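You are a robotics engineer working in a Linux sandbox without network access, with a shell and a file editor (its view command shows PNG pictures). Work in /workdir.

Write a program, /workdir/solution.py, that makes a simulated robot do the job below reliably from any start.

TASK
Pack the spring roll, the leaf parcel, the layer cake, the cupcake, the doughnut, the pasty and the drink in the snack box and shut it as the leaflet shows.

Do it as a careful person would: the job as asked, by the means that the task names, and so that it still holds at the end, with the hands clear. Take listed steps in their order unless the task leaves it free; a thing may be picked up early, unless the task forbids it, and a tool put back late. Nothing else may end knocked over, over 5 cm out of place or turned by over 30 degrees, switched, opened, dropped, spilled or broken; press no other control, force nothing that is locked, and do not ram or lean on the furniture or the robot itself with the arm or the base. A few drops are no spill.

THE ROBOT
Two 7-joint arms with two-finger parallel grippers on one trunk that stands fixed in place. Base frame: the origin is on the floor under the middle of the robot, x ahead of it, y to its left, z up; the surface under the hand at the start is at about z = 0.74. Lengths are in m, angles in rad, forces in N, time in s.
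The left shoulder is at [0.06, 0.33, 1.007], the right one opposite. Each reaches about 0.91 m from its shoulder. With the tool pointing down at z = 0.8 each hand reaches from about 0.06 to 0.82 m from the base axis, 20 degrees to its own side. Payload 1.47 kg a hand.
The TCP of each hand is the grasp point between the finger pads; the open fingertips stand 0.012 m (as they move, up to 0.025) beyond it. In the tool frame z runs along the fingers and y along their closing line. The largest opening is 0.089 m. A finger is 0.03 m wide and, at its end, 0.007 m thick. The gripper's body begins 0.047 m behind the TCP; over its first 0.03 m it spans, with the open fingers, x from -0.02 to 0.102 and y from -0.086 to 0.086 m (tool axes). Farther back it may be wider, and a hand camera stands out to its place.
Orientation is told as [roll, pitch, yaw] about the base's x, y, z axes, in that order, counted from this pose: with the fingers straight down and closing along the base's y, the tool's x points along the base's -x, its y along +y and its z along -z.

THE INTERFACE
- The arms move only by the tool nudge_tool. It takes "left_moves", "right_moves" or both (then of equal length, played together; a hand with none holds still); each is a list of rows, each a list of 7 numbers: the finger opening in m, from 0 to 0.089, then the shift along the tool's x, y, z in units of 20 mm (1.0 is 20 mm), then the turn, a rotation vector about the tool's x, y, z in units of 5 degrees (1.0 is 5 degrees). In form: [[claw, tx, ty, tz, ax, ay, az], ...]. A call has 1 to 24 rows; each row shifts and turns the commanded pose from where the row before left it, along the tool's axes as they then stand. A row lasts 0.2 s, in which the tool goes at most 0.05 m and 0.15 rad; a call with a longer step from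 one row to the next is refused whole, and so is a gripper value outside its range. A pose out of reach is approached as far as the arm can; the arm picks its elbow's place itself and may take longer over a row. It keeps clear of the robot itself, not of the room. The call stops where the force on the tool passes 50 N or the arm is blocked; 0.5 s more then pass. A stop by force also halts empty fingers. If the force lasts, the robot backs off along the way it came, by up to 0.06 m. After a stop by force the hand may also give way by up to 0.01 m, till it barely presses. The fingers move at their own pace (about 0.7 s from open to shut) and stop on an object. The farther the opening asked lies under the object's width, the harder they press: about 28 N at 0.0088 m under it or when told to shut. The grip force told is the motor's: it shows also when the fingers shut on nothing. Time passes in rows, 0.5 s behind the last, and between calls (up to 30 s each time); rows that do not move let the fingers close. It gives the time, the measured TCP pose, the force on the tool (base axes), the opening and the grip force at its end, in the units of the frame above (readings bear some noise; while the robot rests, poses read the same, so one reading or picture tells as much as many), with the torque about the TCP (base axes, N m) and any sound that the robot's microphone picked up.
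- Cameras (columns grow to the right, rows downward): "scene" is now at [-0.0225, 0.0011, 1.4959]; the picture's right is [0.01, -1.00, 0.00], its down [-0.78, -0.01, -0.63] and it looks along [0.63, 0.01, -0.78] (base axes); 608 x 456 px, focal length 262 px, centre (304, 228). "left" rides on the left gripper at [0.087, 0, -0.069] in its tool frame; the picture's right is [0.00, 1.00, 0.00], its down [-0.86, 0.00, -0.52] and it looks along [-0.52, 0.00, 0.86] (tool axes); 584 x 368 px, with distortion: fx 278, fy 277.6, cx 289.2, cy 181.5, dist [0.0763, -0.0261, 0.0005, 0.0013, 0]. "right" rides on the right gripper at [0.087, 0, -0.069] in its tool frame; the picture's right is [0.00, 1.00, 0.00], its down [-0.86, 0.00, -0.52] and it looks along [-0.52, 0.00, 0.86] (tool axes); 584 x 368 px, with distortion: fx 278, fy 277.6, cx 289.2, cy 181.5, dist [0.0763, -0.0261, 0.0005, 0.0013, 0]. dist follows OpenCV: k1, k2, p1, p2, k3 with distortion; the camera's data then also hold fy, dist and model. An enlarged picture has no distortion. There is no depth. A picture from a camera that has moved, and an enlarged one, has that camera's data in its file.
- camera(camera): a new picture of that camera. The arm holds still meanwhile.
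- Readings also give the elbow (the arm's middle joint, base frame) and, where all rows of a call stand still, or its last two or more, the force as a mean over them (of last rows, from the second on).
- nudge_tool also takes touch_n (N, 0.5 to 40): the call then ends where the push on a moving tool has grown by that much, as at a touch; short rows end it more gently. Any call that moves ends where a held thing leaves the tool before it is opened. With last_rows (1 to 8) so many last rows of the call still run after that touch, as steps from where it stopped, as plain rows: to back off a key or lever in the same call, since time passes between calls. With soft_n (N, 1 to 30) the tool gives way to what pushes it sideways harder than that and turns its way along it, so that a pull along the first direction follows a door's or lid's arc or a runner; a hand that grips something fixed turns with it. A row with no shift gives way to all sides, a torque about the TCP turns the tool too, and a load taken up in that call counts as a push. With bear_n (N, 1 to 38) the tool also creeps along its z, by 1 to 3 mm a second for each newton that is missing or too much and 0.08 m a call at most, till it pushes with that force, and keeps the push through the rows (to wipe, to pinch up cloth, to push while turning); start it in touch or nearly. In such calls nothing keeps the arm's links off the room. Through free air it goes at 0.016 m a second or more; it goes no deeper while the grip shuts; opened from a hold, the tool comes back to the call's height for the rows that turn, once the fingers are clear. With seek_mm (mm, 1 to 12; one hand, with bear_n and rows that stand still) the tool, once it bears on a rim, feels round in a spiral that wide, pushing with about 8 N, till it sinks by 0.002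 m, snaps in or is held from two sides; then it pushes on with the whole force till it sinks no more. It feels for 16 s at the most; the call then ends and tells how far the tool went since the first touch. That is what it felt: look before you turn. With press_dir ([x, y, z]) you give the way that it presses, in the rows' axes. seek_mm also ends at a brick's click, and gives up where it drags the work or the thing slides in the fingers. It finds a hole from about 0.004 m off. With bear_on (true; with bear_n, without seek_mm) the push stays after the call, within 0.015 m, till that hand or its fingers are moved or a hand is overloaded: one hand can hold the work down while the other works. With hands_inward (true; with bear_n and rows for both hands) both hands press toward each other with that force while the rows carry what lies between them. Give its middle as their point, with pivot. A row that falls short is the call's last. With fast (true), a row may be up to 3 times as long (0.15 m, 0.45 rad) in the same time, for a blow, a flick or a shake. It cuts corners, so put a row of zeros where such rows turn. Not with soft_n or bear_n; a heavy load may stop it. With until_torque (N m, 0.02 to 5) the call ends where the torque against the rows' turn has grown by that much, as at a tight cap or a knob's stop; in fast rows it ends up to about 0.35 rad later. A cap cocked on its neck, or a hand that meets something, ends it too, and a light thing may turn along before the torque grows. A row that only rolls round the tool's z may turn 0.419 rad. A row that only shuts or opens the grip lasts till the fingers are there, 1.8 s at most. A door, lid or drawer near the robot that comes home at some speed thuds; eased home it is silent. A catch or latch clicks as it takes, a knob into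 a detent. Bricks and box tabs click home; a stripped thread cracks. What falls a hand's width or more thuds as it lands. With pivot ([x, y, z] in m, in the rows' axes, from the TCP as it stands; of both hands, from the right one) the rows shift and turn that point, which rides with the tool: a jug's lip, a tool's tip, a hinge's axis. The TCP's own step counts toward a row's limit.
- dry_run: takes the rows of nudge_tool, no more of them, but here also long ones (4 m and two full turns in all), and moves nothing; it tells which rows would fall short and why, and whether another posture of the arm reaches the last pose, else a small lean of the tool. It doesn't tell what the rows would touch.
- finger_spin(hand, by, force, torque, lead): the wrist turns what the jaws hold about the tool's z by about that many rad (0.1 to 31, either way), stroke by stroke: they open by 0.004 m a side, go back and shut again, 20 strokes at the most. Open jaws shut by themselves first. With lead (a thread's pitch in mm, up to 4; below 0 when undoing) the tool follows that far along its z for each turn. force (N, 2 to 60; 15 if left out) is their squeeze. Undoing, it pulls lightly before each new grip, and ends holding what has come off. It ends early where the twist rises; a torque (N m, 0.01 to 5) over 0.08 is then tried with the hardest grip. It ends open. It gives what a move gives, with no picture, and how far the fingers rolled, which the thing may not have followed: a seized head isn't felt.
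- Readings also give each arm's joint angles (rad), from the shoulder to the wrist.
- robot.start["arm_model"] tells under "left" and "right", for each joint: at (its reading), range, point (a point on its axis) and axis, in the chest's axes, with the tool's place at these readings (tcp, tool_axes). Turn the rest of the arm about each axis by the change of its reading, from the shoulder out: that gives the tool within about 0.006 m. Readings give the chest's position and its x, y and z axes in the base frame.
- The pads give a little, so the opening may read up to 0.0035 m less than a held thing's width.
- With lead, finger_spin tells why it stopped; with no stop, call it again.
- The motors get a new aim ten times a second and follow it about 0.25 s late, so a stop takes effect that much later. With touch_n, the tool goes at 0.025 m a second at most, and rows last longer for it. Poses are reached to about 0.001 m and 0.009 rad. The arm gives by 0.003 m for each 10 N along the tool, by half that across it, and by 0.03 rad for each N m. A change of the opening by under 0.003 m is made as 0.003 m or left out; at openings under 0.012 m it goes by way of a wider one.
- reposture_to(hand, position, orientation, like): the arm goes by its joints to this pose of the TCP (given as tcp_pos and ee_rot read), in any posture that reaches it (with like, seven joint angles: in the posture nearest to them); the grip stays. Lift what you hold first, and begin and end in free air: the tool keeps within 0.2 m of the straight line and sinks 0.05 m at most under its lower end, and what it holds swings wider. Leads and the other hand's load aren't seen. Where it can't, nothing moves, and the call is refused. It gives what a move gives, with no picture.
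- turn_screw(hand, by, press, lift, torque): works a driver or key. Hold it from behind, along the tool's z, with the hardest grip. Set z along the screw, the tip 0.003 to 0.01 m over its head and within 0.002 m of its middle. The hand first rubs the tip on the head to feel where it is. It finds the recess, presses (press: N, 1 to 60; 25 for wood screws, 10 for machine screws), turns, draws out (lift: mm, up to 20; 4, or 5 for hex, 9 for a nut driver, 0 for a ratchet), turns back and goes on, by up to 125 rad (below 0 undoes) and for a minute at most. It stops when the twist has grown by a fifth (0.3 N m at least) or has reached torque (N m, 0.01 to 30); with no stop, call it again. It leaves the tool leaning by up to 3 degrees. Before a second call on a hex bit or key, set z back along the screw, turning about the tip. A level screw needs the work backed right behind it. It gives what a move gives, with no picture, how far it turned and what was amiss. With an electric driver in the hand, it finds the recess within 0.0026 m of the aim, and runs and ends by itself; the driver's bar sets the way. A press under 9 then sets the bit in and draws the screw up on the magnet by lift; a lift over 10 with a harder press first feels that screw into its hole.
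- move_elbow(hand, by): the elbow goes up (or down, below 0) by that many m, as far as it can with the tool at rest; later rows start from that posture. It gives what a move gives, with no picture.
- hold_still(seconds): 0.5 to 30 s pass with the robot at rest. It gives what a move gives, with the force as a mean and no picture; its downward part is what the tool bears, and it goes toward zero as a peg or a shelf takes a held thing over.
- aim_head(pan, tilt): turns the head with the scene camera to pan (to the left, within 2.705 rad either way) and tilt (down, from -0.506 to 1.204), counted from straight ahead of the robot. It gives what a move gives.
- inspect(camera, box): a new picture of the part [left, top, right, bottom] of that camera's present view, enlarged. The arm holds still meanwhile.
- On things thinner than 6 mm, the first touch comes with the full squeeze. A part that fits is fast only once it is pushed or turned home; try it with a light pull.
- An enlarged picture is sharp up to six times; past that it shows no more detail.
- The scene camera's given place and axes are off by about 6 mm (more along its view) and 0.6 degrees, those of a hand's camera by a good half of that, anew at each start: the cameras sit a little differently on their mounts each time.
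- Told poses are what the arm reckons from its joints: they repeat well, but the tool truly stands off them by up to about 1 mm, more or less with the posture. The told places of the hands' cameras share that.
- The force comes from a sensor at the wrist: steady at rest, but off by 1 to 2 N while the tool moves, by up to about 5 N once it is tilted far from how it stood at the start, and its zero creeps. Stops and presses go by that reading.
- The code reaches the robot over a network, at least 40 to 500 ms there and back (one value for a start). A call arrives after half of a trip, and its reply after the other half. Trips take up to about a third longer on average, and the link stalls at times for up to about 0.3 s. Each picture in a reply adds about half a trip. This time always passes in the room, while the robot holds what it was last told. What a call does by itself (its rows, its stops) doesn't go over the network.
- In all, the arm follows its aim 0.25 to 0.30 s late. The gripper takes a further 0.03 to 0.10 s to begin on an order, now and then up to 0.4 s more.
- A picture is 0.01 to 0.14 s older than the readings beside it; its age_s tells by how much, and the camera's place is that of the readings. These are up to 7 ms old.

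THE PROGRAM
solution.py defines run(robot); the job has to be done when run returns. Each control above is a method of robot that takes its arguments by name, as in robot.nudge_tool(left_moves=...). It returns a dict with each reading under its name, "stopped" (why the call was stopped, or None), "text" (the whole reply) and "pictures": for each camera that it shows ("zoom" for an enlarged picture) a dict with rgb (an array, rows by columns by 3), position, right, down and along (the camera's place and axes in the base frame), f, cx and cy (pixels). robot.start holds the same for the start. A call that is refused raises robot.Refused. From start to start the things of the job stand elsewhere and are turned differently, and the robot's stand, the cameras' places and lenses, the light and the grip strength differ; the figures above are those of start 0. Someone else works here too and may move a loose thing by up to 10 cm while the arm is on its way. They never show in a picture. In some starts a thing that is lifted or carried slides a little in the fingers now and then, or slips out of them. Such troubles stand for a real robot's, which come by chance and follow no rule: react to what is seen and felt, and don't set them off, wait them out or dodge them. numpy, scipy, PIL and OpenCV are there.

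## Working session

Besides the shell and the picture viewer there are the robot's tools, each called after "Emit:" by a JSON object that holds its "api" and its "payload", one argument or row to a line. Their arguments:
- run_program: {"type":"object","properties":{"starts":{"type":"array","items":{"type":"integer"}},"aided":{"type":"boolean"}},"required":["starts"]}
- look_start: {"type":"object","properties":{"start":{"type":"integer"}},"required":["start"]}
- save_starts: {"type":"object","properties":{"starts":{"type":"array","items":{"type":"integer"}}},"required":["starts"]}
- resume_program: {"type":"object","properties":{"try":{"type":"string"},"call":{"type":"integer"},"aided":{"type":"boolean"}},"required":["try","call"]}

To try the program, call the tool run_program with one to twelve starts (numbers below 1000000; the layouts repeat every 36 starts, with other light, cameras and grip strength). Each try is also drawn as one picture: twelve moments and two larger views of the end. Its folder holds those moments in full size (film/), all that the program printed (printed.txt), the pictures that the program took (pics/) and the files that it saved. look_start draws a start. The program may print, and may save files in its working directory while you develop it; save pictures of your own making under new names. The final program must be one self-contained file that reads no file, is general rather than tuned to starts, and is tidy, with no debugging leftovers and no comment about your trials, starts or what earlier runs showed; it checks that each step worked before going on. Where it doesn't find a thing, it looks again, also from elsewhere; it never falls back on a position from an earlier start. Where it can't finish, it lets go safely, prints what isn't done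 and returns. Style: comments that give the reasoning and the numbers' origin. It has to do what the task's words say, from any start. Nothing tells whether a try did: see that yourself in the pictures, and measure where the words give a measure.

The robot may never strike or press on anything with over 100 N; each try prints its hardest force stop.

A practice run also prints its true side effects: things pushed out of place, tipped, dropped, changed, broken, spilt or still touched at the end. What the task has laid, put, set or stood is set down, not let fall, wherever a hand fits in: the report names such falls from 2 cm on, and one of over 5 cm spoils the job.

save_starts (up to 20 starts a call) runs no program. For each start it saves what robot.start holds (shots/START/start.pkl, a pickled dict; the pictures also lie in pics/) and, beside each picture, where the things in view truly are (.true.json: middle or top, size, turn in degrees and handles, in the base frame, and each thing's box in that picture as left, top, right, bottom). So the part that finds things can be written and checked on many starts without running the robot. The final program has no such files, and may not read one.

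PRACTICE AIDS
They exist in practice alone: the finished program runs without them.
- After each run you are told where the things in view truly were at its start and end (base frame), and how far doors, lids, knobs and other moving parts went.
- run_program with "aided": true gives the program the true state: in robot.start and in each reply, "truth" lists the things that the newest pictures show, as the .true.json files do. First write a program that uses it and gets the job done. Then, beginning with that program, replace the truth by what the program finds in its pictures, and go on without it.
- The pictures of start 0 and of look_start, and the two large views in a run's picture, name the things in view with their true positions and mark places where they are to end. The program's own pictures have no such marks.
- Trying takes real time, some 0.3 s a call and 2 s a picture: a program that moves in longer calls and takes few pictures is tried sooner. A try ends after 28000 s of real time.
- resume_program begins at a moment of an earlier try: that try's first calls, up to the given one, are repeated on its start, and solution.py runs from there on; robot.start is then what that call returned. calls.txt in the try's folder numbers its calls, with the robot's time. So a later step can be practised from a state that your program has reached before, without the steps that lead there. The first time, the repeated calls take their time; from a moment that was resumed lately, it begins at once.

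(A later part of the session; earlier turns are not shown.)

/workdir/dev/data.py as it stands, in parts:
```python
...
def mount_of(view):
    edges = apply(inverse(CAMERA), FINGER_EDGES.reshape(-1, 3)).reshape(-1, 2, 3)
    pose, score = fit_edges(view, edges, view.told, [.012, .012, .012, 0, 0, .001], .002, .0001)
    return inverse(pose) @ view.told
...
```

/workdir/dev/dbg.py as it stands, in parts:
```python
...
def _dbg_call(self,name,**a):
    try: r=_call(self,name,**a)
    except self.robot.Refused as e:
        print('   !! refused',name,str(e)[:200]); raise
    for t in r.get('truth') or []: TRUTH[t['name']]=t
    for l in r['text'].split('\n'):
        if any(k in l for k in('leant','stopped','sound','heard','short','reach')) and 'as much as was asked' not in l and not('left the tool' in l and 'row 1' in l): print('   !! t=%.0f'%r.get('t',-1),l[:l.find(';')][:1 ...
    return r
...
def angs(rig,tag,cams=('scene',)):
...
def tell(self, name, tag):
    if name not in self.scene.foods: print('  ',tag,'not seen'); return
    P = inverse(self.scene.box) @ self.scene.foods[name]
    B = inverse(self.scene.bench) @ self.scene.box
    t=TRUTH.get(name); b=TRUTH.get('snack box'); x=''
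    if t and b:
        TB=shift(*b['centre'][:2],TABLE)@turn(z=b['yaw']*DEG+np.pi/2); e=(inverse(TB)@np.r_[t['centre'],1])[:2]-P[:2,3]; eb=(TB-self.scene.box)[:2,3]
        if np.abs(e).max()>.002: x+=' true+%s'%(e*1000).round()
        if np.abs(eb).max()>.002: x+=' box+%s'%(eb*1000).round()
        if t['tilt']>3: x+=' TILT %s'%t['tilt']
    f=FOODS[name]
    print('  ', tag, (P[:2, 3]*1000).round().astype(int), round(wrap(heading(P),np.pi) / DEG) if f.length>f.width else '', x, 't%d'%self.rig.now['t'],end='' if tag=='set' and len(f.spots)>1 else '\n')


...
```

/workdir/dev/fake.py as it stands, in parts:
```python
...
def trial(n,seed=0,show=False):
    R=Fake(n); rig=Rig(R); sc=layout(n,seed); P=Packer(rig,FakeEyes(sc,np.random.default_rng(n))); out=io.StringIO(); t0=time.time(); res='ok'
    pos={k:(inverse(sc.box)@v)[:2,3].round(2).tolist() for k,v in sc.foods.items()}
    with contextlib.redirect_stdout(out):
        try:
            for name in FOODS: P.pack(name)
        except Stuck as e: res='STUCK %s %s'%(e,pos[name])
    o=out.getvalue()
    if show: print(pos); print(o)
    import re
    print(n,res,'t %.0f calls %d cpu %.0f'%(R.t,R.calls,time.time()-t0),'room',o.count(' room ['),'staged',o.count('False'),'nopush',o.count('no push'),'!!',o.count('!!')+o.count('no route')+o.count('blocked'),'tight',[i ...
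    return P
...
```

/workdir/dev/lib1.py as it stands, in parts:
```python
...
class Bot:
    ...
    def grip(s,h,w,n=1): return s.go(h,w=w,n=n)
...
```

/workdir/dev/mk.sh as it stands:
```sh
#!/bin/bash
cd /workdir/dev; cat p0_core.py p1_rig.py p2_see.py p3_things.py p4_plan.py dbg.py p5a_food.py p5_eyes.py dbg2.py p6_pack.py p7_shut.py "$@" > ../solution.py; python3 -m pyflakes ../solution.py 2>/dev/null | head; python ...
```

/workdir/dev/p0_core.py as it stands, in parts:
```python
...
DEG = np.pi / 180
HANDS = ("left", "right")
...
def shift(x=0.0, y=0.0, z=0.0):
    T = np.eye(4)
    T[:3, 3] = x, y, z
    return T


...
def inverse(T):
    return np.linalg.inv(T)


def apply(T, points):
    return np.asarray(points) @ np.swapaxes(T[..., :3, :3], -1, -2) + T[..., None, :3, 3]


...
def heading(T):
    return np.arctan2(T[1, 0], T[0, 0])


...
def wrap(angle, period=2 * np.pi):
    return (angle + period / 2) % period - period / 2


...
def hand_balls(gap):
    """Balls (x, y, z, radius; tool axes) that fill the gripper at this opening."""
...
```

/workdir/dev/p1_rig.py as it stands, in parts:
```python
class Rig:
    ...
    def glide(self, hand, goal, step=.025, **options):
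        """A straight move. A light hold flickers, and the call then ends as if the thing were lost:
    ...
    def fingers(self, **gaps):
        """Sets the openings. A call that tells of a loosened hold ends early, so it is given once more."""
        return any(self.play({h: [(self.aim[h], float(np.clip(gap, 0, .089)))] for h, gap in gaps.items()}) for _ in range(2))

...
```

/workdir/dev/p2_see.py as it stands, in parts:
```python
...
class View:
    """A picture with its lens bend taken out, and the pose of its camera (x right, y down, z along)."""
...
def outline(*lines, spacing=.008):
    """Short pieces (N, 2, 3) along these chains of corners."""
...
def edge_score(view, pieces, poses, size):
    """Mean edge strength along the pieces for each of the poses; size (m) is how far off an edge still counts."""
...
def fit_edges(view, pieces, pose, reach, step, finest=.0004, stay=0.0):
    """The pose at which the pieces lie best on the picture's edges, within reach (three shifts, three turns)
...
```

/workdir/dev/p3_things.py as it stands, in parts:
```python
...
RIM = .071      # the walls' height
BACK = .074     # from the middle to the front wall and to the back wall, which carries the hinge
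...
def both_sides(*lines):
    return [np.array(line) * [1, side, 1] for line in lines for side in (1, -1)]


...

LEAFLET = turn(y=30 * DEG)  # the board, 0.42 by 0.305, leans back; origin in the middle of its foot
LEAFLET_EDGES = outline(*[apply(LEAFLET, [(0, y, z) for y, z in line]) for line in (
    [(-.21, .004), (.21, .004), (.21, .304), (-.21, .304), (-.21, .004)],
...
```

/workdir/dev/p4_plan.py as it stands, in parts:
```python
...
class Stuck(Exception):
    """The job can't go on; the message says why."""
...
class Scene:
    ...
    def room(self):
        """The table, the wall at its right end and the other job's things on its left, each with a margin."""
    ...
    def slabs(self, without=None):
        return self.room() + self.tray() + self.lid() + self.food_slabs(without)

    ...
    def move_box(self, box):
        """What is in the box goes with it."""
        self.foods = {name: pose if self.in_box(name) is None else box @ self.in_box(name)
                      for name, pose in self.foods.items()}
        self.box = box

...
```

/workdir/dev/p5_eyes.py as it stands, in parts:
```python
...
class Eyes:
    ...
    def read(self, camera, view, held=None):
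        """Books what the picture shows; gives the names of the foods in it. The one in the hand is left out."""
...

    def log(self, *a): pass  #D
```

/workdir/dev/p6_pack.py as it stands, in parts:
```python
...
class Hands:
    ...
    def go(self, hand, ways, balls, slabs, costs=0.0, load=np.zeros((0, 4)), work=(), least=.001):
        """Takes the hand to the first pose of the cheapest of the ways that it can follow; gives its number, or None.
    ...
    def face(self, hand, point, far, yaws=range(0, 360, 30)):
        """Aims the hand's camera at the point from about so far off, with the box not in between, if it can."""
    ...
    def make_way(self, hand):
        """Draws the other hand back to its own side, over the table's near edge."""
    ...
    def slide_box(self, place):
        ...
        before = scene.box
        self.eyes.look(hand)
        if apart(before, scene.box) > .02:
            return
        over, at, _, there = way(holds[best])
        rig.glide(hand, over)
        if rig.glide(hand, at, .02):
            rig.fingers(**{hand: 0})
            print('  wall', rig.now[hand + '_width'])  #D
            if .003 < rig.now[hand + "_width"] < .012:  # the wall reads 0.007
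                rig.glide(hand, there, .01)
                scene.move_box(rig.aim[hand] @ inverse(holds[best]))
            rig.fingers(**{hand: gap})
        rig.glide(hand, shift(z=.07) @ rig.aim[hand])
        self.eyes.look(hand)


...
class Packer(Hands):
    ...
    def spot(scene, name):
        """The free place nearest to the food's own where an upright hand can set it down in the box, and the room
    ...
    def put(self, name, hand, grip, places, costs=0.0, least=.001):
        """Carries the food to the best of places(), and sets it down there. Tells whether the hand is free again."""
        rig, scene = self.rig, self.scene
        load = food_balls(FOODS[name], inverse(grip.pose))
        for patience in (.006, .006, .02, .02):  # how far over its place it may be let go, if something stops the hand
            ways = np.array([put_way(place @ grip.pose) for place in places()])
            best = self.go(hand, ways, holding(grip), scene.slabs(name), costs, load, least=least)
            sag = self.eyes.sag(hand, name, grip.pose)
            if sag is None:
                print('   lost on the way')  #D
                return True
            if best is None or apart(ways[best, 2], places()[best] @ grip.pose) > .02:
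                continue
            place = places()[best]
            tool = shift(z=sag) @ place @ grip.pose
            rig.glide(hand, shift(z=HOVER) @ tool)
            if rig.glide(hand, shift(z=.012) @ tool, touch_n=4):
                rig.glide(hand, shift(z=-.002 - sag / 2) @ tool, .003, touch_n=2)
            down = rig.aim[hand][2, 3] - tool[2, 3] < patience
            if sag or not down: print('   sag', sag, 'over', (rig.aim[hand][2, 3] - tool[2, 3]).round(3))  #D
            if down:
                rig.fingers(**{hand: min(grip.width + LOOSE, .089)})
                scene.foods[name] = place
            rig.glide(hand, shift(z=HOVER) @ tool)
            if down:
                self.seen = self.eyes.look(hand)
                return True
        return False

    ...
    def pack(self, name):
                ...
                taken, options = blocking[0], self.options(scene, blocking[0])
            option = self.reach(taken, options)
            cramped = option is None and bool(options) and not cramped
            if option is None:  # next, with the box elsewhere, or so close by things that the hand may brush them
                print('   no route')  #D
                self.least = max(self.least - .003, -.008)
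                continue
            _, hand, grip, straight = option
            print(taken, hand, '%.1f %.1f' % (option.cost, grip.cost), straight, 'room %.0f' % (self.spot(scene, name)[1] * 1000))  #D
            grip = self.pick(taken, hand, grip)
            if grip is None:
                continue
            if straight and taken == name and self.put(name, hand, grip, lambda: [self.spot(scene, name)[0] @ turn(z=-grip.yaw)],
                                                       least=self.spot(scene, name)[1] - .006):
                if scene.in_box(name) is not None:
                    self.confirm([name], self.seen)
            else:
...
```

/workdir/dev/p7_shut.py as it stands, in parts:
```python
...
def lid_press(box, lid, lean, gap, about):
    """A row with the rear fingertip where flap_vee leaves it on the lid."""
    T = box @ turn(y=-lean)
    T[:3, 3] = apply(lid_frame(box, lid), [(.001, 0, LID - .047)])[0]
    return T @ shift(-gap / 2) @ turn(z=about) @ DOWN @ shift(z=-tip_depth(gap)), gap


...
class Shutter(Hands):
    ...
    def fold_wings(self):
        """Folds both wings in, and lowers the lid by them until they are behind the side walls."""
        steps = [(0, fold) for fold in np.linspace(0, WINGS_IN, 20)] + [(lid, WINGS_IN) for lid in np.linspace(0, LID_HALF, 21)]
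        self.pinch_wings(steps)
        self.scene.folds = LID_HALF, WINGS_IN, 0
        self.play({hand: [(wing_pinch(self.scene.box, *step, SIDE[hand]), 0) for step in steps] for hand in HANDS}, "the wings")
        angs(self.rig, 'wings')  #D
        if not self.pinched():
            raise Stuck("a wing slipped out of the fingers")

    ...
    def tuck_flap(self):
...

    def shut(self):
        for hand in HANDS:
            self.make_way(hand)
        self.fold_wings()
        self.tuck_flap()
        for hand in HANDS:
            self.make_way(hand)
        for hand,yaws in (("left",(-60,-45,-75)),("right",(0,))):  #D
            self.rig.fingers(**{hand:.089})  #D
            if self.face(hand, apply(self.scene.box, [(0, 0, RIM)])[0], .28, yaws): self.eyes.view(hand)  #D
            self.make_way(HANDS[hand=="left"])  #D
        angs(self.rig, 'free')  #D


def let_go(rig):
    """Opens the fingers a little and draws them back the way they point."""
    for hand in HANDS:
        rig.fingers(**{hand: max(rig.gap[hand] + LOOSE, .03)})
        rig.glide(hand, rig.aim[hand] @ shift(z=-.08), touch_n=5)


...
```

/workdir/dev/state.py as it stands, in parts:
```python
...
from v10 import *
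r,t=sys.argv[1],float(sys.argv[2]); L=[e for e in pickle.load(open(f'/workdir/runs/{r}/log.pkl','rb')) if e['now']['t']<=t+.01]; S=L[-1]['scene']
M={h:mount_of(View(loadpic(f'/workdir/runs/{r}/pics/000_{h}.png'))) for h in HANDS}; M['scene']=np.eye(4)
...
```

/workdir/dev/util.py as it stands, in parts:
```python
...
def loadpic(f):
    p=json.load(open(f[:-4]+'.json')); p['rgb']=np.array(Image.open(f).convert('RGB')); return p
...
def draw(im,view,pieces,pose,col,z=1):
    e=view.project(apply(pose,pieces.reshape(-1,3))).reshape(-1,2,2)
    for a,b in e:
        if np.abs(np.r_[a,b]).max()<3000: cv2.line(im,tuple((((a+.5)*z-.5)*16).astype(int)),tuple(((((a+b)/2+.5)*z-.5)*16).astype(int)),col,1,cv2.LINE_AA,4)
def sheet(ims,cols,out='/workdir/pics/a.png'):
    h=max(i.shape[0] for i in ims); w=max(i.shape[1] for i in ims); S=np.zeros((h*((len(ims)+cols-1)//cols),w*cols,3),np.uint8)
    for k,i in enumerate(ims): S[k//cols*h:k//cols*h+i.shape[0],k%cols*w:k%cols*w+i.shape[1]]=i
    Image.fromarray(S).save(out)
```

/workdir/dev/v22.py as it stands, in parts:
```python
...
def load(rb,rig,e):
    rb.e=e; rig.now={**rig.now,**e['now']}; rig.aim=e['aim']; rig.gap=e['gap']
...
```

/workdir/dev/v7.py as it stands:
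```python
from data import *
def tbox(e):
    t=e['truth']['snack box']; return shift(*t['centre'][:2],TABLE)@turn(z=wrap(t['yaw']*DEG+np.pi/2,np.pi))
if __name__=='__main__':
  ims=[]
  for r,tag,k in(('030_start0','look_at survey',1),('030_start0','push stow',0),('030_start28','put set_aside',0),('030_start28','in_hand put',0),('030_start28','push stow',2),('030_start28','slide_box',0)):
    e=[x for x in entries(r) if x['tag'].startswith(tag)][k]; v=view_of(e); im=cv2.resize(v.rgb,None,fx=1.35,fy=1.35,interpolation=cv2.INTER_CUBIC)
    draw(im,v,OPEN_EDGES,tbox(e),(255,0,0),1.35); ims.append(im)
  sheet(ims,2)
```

Emit:
{"api": "resume_program", "payload": {
  "try": "034_start9",
  "call": 299,
  "aided": true
}}

```text
start 9: the program ran to its end; ended at 567 s after 42 calls; force stops 0; side effects: none; picture: runs/035_start9/film.png
truly, at the start (base frame, m): spring roll middle [0.602, -0.168, 0.753], turned -64.0 degrees; snack box inside top [0.559, 0.01, 0.742], turned -90.0 degrees; leaf parcel middle [0.577, -0.31, 0.752], turned 2.0 degrees; layer cake middle [0.392, 0.013, 0.752], turned 143.0 degrees; cupcake middle [0.718, -0.094, 0.759], turned 43.0 degrees; doughnut middle [0.702, 0.332, 0.751], turned 45.0 degrees; pasty middle [0.532, 0.259, 0.75], turned -66.0 degrees; snack box middle [0.555, 0.01, 0.741], turned -90.0 degrees; snack box right lid wing middle [0.629, -0.114, 0.886], turned to 0.0 degrees (shut 90.0, open 0.0); snack box right wall top middle [0.555, -0.094, 0.811], turned to 90.0 degrees (shut 90.0, open 0.0); snack box right front ear middle [0.515, -0.093, 0.774], turned to 89.6 degrees (shut 90.0, open 0.0); snack box tuck flap middle [0.629, 0.01, 0.988], turned to 0.0 degrees (shut 90.0, open 0.0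); snack box right outer wall middle [0.555, -0.096, 0.776], turned to 89.6 degrees (shut 90.0, open 0.0); snack box right inner wall middle [0.555, -0.091, 0.776], turned to 90.0 degrees (shut 90.0, open 0.0); snack box lid middle [0.629, 0.01, 0.883], turned to 0.0 degrees (shut 90.0, open 0.0); snack box front wall middle [0.481, 0.01, 0.776], turned to 90.0 degrees (shut 90.0, open 0.0)
truly, at the end (base frame, m): snack box middle [0.6, 0.013, 0.741], turned -91.0 degrees; short teal divider middle [0.485, 0.505, 0.768], turned -90.0 degrees; long white divider middle [0.525, 0.505, 0.768], turned -90.0 degrees; divider rack middle [0.525, 0.505, 0.75], turned -90.0 degrees; long white divider middle [0.565, 0.505, 0.768], turned -90.0 degrees; snack box left wall top middle [0.602, 0.117, 0.811], turned to 89.7 degrees (shut 90.0, open 0.0); snack box right wall top middle [0.598, -0.09, 0.811], turned to 90.4 degrees (shut 90.0, open 0.0); snack box left lid wing middle [0.599, 0.111, 0.785], turned to 89.1 degrees (shut 90.0, open 0.0); snack box tuck flap middle [0.5, 0.015, 0.798], turned to 30.2 degrees (shut 90.0, open 0.0); snack box left outer wall middle [0.602, 0.119, 0.776], turned to 89.6 degrees (shut 90.0, open 0.0); snack box right lid wing middle [0.595, -0.085, 0.785], turned to 88.6 degrees (shut 90.0, open 0.0); snack box right outer wall middle [0.598, -0.093, 0.776], turned to 89.6 degrees (shut 90.0, open 0.0); snack box right inner wall middle [0.599, -0.088, 0.776], turned to 89.6 degrees (shut 90.0, open 0.0); snack box front wall middle [0.527, 0.014, 0.776], turned to 90.0 degrees (shut 90.0, open 0.0)
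truly, parts that move: snack box right lid wing turns from 90 (shut) to 0 (open) degrees: 0 at the start, -0.3 to 94 on the way, 88.6 at the end; snack box right wall top turns from 90 (shut) to 0 (open) degrees: 90 at the start, 90 to 90.6 on the way, 90.4 at the end; snack box right front ear turns from 90 (shut) to 0 (open) degrees: 89.6 at the start, 89.6 to 89.7 on the way, 89.6 at the end; snack box tuck flap turns from 90 (shut) to 0 (open) degrees: 0 at the start, 0 to 67.2 on the way, 30.2 at the end; snack box right outer wall turns from 90 (shut) to 0 (open) degrees: 89.6 at the start, 89.6 to 89.8 on the way, 89.6 at the end; snack box right inner wall turns from 90 (shut) to 0 (open) degrees: 90 at the start, 89.6 to 90.1 on the way, 89.6 at the end; snack box lid turns from 90 (shut) to 0 (open) degrees: 0 at the start, -0.4 to 88 on the way, 87.9 at the end; snack box front wall turns from 90 (shut) to 0 (open) degrees: 90 at the start, 90 to 90 on the way, 90 at the end
wings [lid 39.4] lid None flap 0.0 LW 94.8 RW 94.0 box [0.557, 0.013, 0.741] -91.0 0 F [0.7, 2.4, -0.4] [0.7, -2.9, 2.8]
free [lid 89.2] lid None flap 30.2 LW 89.1 RW 88.6 box [0.6, 0.013, 0.741] -91.0 0 F [0.3, -0.1, -0.3] [0.2, 0.9, 0.0]
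```

```bash
cd /workdir/dev; cat > v25.py <<'E'
from v10 import *
SEAMS=outline(*both_sides([(-.07,.0983,RIM+.001),(.07,.0983,RIM+.001)],[(-.07,.1012,RIM),(.07,.1012,RIM)]))
FRONT=outline(*both_sides([(-.0735,.014,RIM),(-.0735,.105,RIM)],[(-BACK,.1055,RIM),(-BACK,.1055,0),(-BACK,0,0)]))
NOTCH=outline([(-.0745,.0115*np.cos(a),RIM-.0115*np.sin(a)) for a in np.linspace(.3,np.pi-.3,8)])
ims=[]
for r in sys.argv[1:]:
    P=sorted(glob.glob(f'/workdir/runs/{r}/pics/*_right.png'),key=lambda p:int(os.path.basename(p).split('_')[0]))[-1]
    r0=r if r!='035_start9' else '034_start9'
    v=View(loadpic(P),mount_of(View(loadpic(f'/workdir/runs/{r0}/pics/000_right.png')))); S=pickle.load(open(f'/workdir/runs/{r}/log.pkl','rb'))[-1]['scene']
    B,s=fit_edges(v,np.concatenate([SEAMS,FRONT]),S['box']@shift(.01),[.05,.02,0,0,0,.08],.004)
    print(r,(inverse(S['box'])@B)[:2,3],'%.2f'%s,*['%.2f'%edge_score(v,p,B[None],.0005)[0] for p in(SEAMS,FRONT,FRONT[:11],NOTCH)])
    im=cv2.resize(v.rgb,None,fx=2,fy=2,interpolation=cv2.INTER_CUBIC); im2=im.copy(); draw(im2,v,np.concatenate([SEAMS,FRONT,NOTCH]),B,(255,0,0),2); ims+=[im[50:550,250:950],im2[50:550,250:950]]
sheet(ims,2)
E
python3 v25.py 034_start9 035_start9
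```

```text
034_start9 [0.0048 0.0026] 0.85 0.89 0.81 0.86 0.73
035_start9 [0.0466 0.0017] 0.50 0.85 0.11 0.16 0.07
```

View /workdir/pics/a.png

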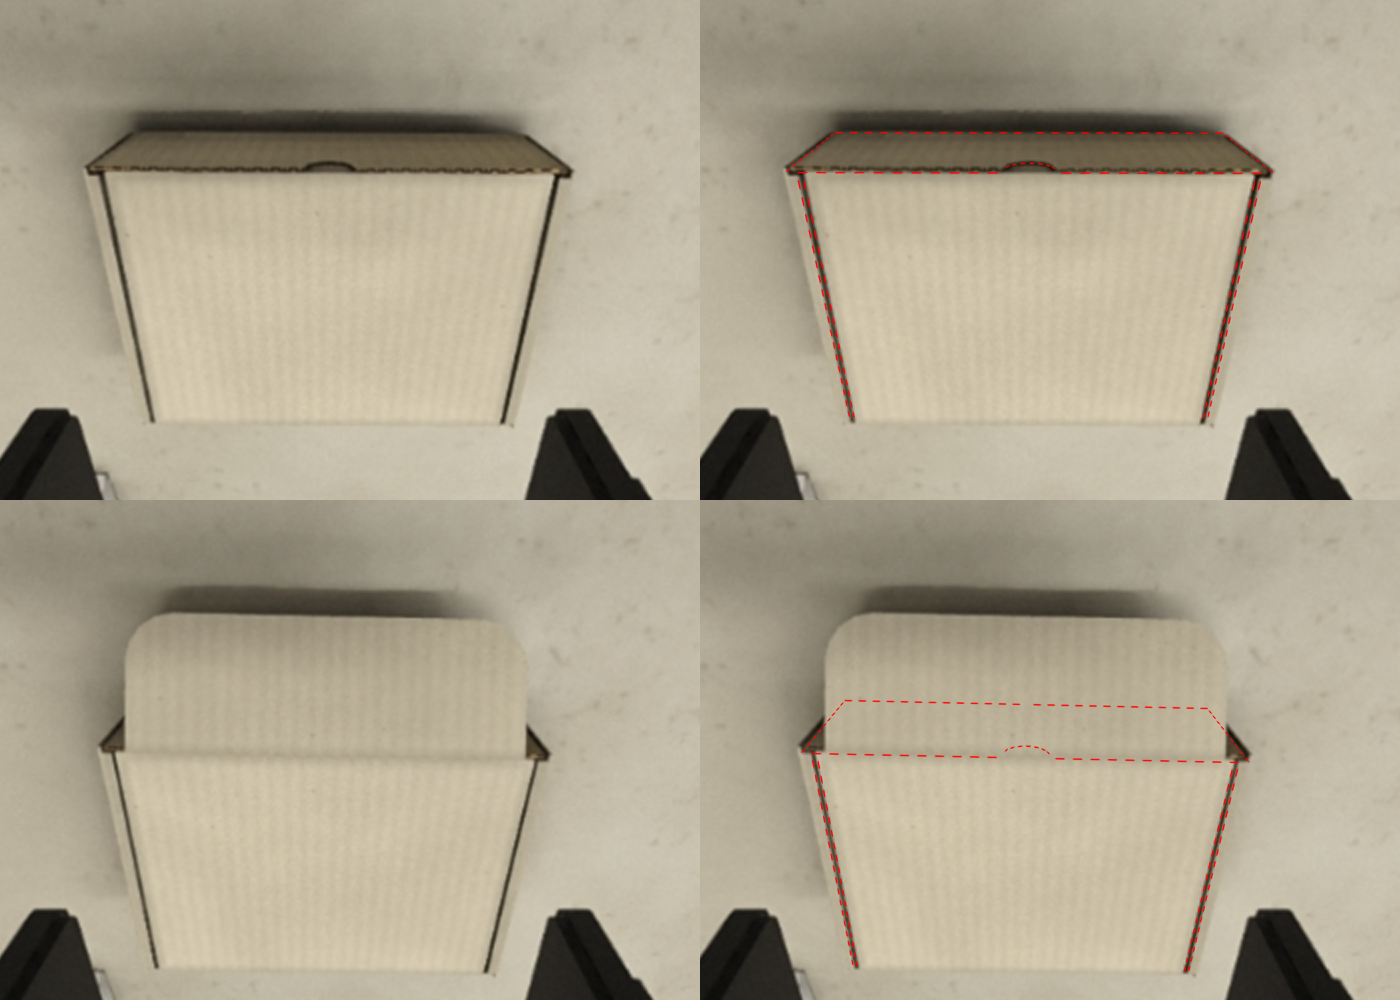

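```bash
cd /workdir/dev; python3 - <<'E'
s=open('p3_things.py').read()
s=s.replace('''
LEAFLET = turn''','''# What a shut box shows from the front: a dark seam along each side of the lid, and the front wall's edges and thumb
# notch. A wing that stays outside covers its seam, and a flap that stays outside covers the notch.
SHUT_SIGNS = [outline(*[[(-.07, side * y, RIM), (.07, side * y, RIM)] for y in (.0983, .1012)]) for side in (1, -1)] + [
    outline(*both_sides([(-BACK, .014, RIM), (-BACK, .1055, RIM), (-BACK, .1055, 0), (-BACK, 0, 0)])),
    outline([(-BACK, .0115 * np.cos(a), RIM - .0115 * np.sin(a)) for a in np.linspace(.3, np.pi - .3, 8)])]

LEAFLET = turn''',1)
open('p3_things.py','w').write(s)
s=open('p5_eyes.py').read()
s=s.replace('''    def log(self, *a)''','''    def sees_shut(self, hand):
        view = self.view(hand)
        self.scene.move_box(fit_edges(view, np.concatenate(SHUT_SIGNS), self.scene.box, [.04, .02, 0, 0, 0, .08], .004)[0])
        print('shut', *['%.2f' % edge_score(view, sign, self.scene.box[None], .001)[0] for sign in SHUT_SIGNS])  #D
        return min(edge_score(view, sign, self.scene.box[None], .001)[0] for sign in SHUT_SIGNS) > .35

    def log(self, *a)''')
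open('p5_eyes.py','w').write(s)
s=open('p7_shut.py').read()
i=s.index("    def shut(self):"); j=s.index("def let_go(rig)")
s=s[:i]+'''    def looks_shut(self):
        self.make_way("right")
        self.rig.fingers(right=.089)
        return self.face("right", apply(self.scene.box, [(-.02, 0, RIM)])[0], .25, yaws=(0,)) and self.eyes.sees_shut("right")

    def press_lid(self):
        self.rig.fingers(right=.065)
        ways = np.array([[shift(z=up) @ lid_press(self.scene.box, 90 * DEG, 0, .065, about * DEG)[0] for up in (.08, 0)]
                         for about in (90, -90)])
        best = self.go("right", ways, hand_balls(.065), self.scene.room(), work=self.scene.slabs())
        if best is not None:
            self.rig.glide("right", ways[best, 1], touch_n=8)
            self.rig.glide("right", ways[best, 0])

    def shut(self):
        for hand in HANDS:
            self.make_way(hand)
        self.fold_wings()
        self.tuck_flap()
        self.make_way("left")
        if not self.looks_shut():
            self.press_lid()
            if not self.looks_shut():
                raise Stuck("the lid doesn't lie flush with its wings and flap inside")
        self.make_way("left")


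'''+s[j:]
s=s.replace("        angs(self.rig, 'wings')  #D\n","")
open('p7_shut.py','w').write(s)
s=open('p6_pack.py').read()
s=s.replace("            print('  wall', rig.now[hand + '_width'])  #D\n","")
s=s.replace("print(taken, hand, '%.1f %.1f' % (option.cost, grip.cost), straight, 'room %.0f' % (self.spot(scene, name)[1] * 1000))  #D","print(taken[:5], hand[0], '%.1f %.1f' % (option.cost, grip.cost), 'ok' if straight else 'aside\\n', *(['room %.0f' % (self.spot(scene, name)[1] * 1000)] if self.spot(scene, name)[1] < .003 else []), end='')  #D")
s=s.replace("if sag or not down: print","if sag > .004 or not down: print")
open('p6_pack.py','w').write(s)
s=open('dbg.py').read()
s=s.replace("""    print('  ', tag, (P[:2, 3]*1000).round().astype(int), round(wrap(heading(P),np.pi) / DEG) if f.length>f.width else '', x, 't%d'%self.rig.now['t'],end='' if tag=='set' and len(f.spots)>1 else '\\n')""",
"""    k=int(np.argmin([np.linalg.norm(P[:2,3]-g) for g in f.spots])); e=(P[:2,3]-f.spots[k])*1000; a=wrap(heading(P),np.pi)/DEG*(f.length>f.width)
    print(' '+tag[0]+(' %d,%d/%d'%(*e,a) if np.abs(e).max()>4 or abs(a)>5 else '')+x,end='' if k<len(f.spots)-1 else ' t%d\\n'%self.rig.now['t'])""").replace("np.abs(e).max()>.002","np.abs(e).max()>.004").replace("np.abs(eb).max()>.002","np.abs(eb).max()>.003")
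s=s.replace("not('left the tool' in l and 'row 1' in l)","'left the tool' not in l")
open('dbg.py','w').write(s)
s=open('fake.py').read()
s=s.replace("o.count('False')","o.count('aside')").replace("True room","ok room"); open('fake.py','w').write(s)
E
./mk.sh
```

```text
(no output)
```

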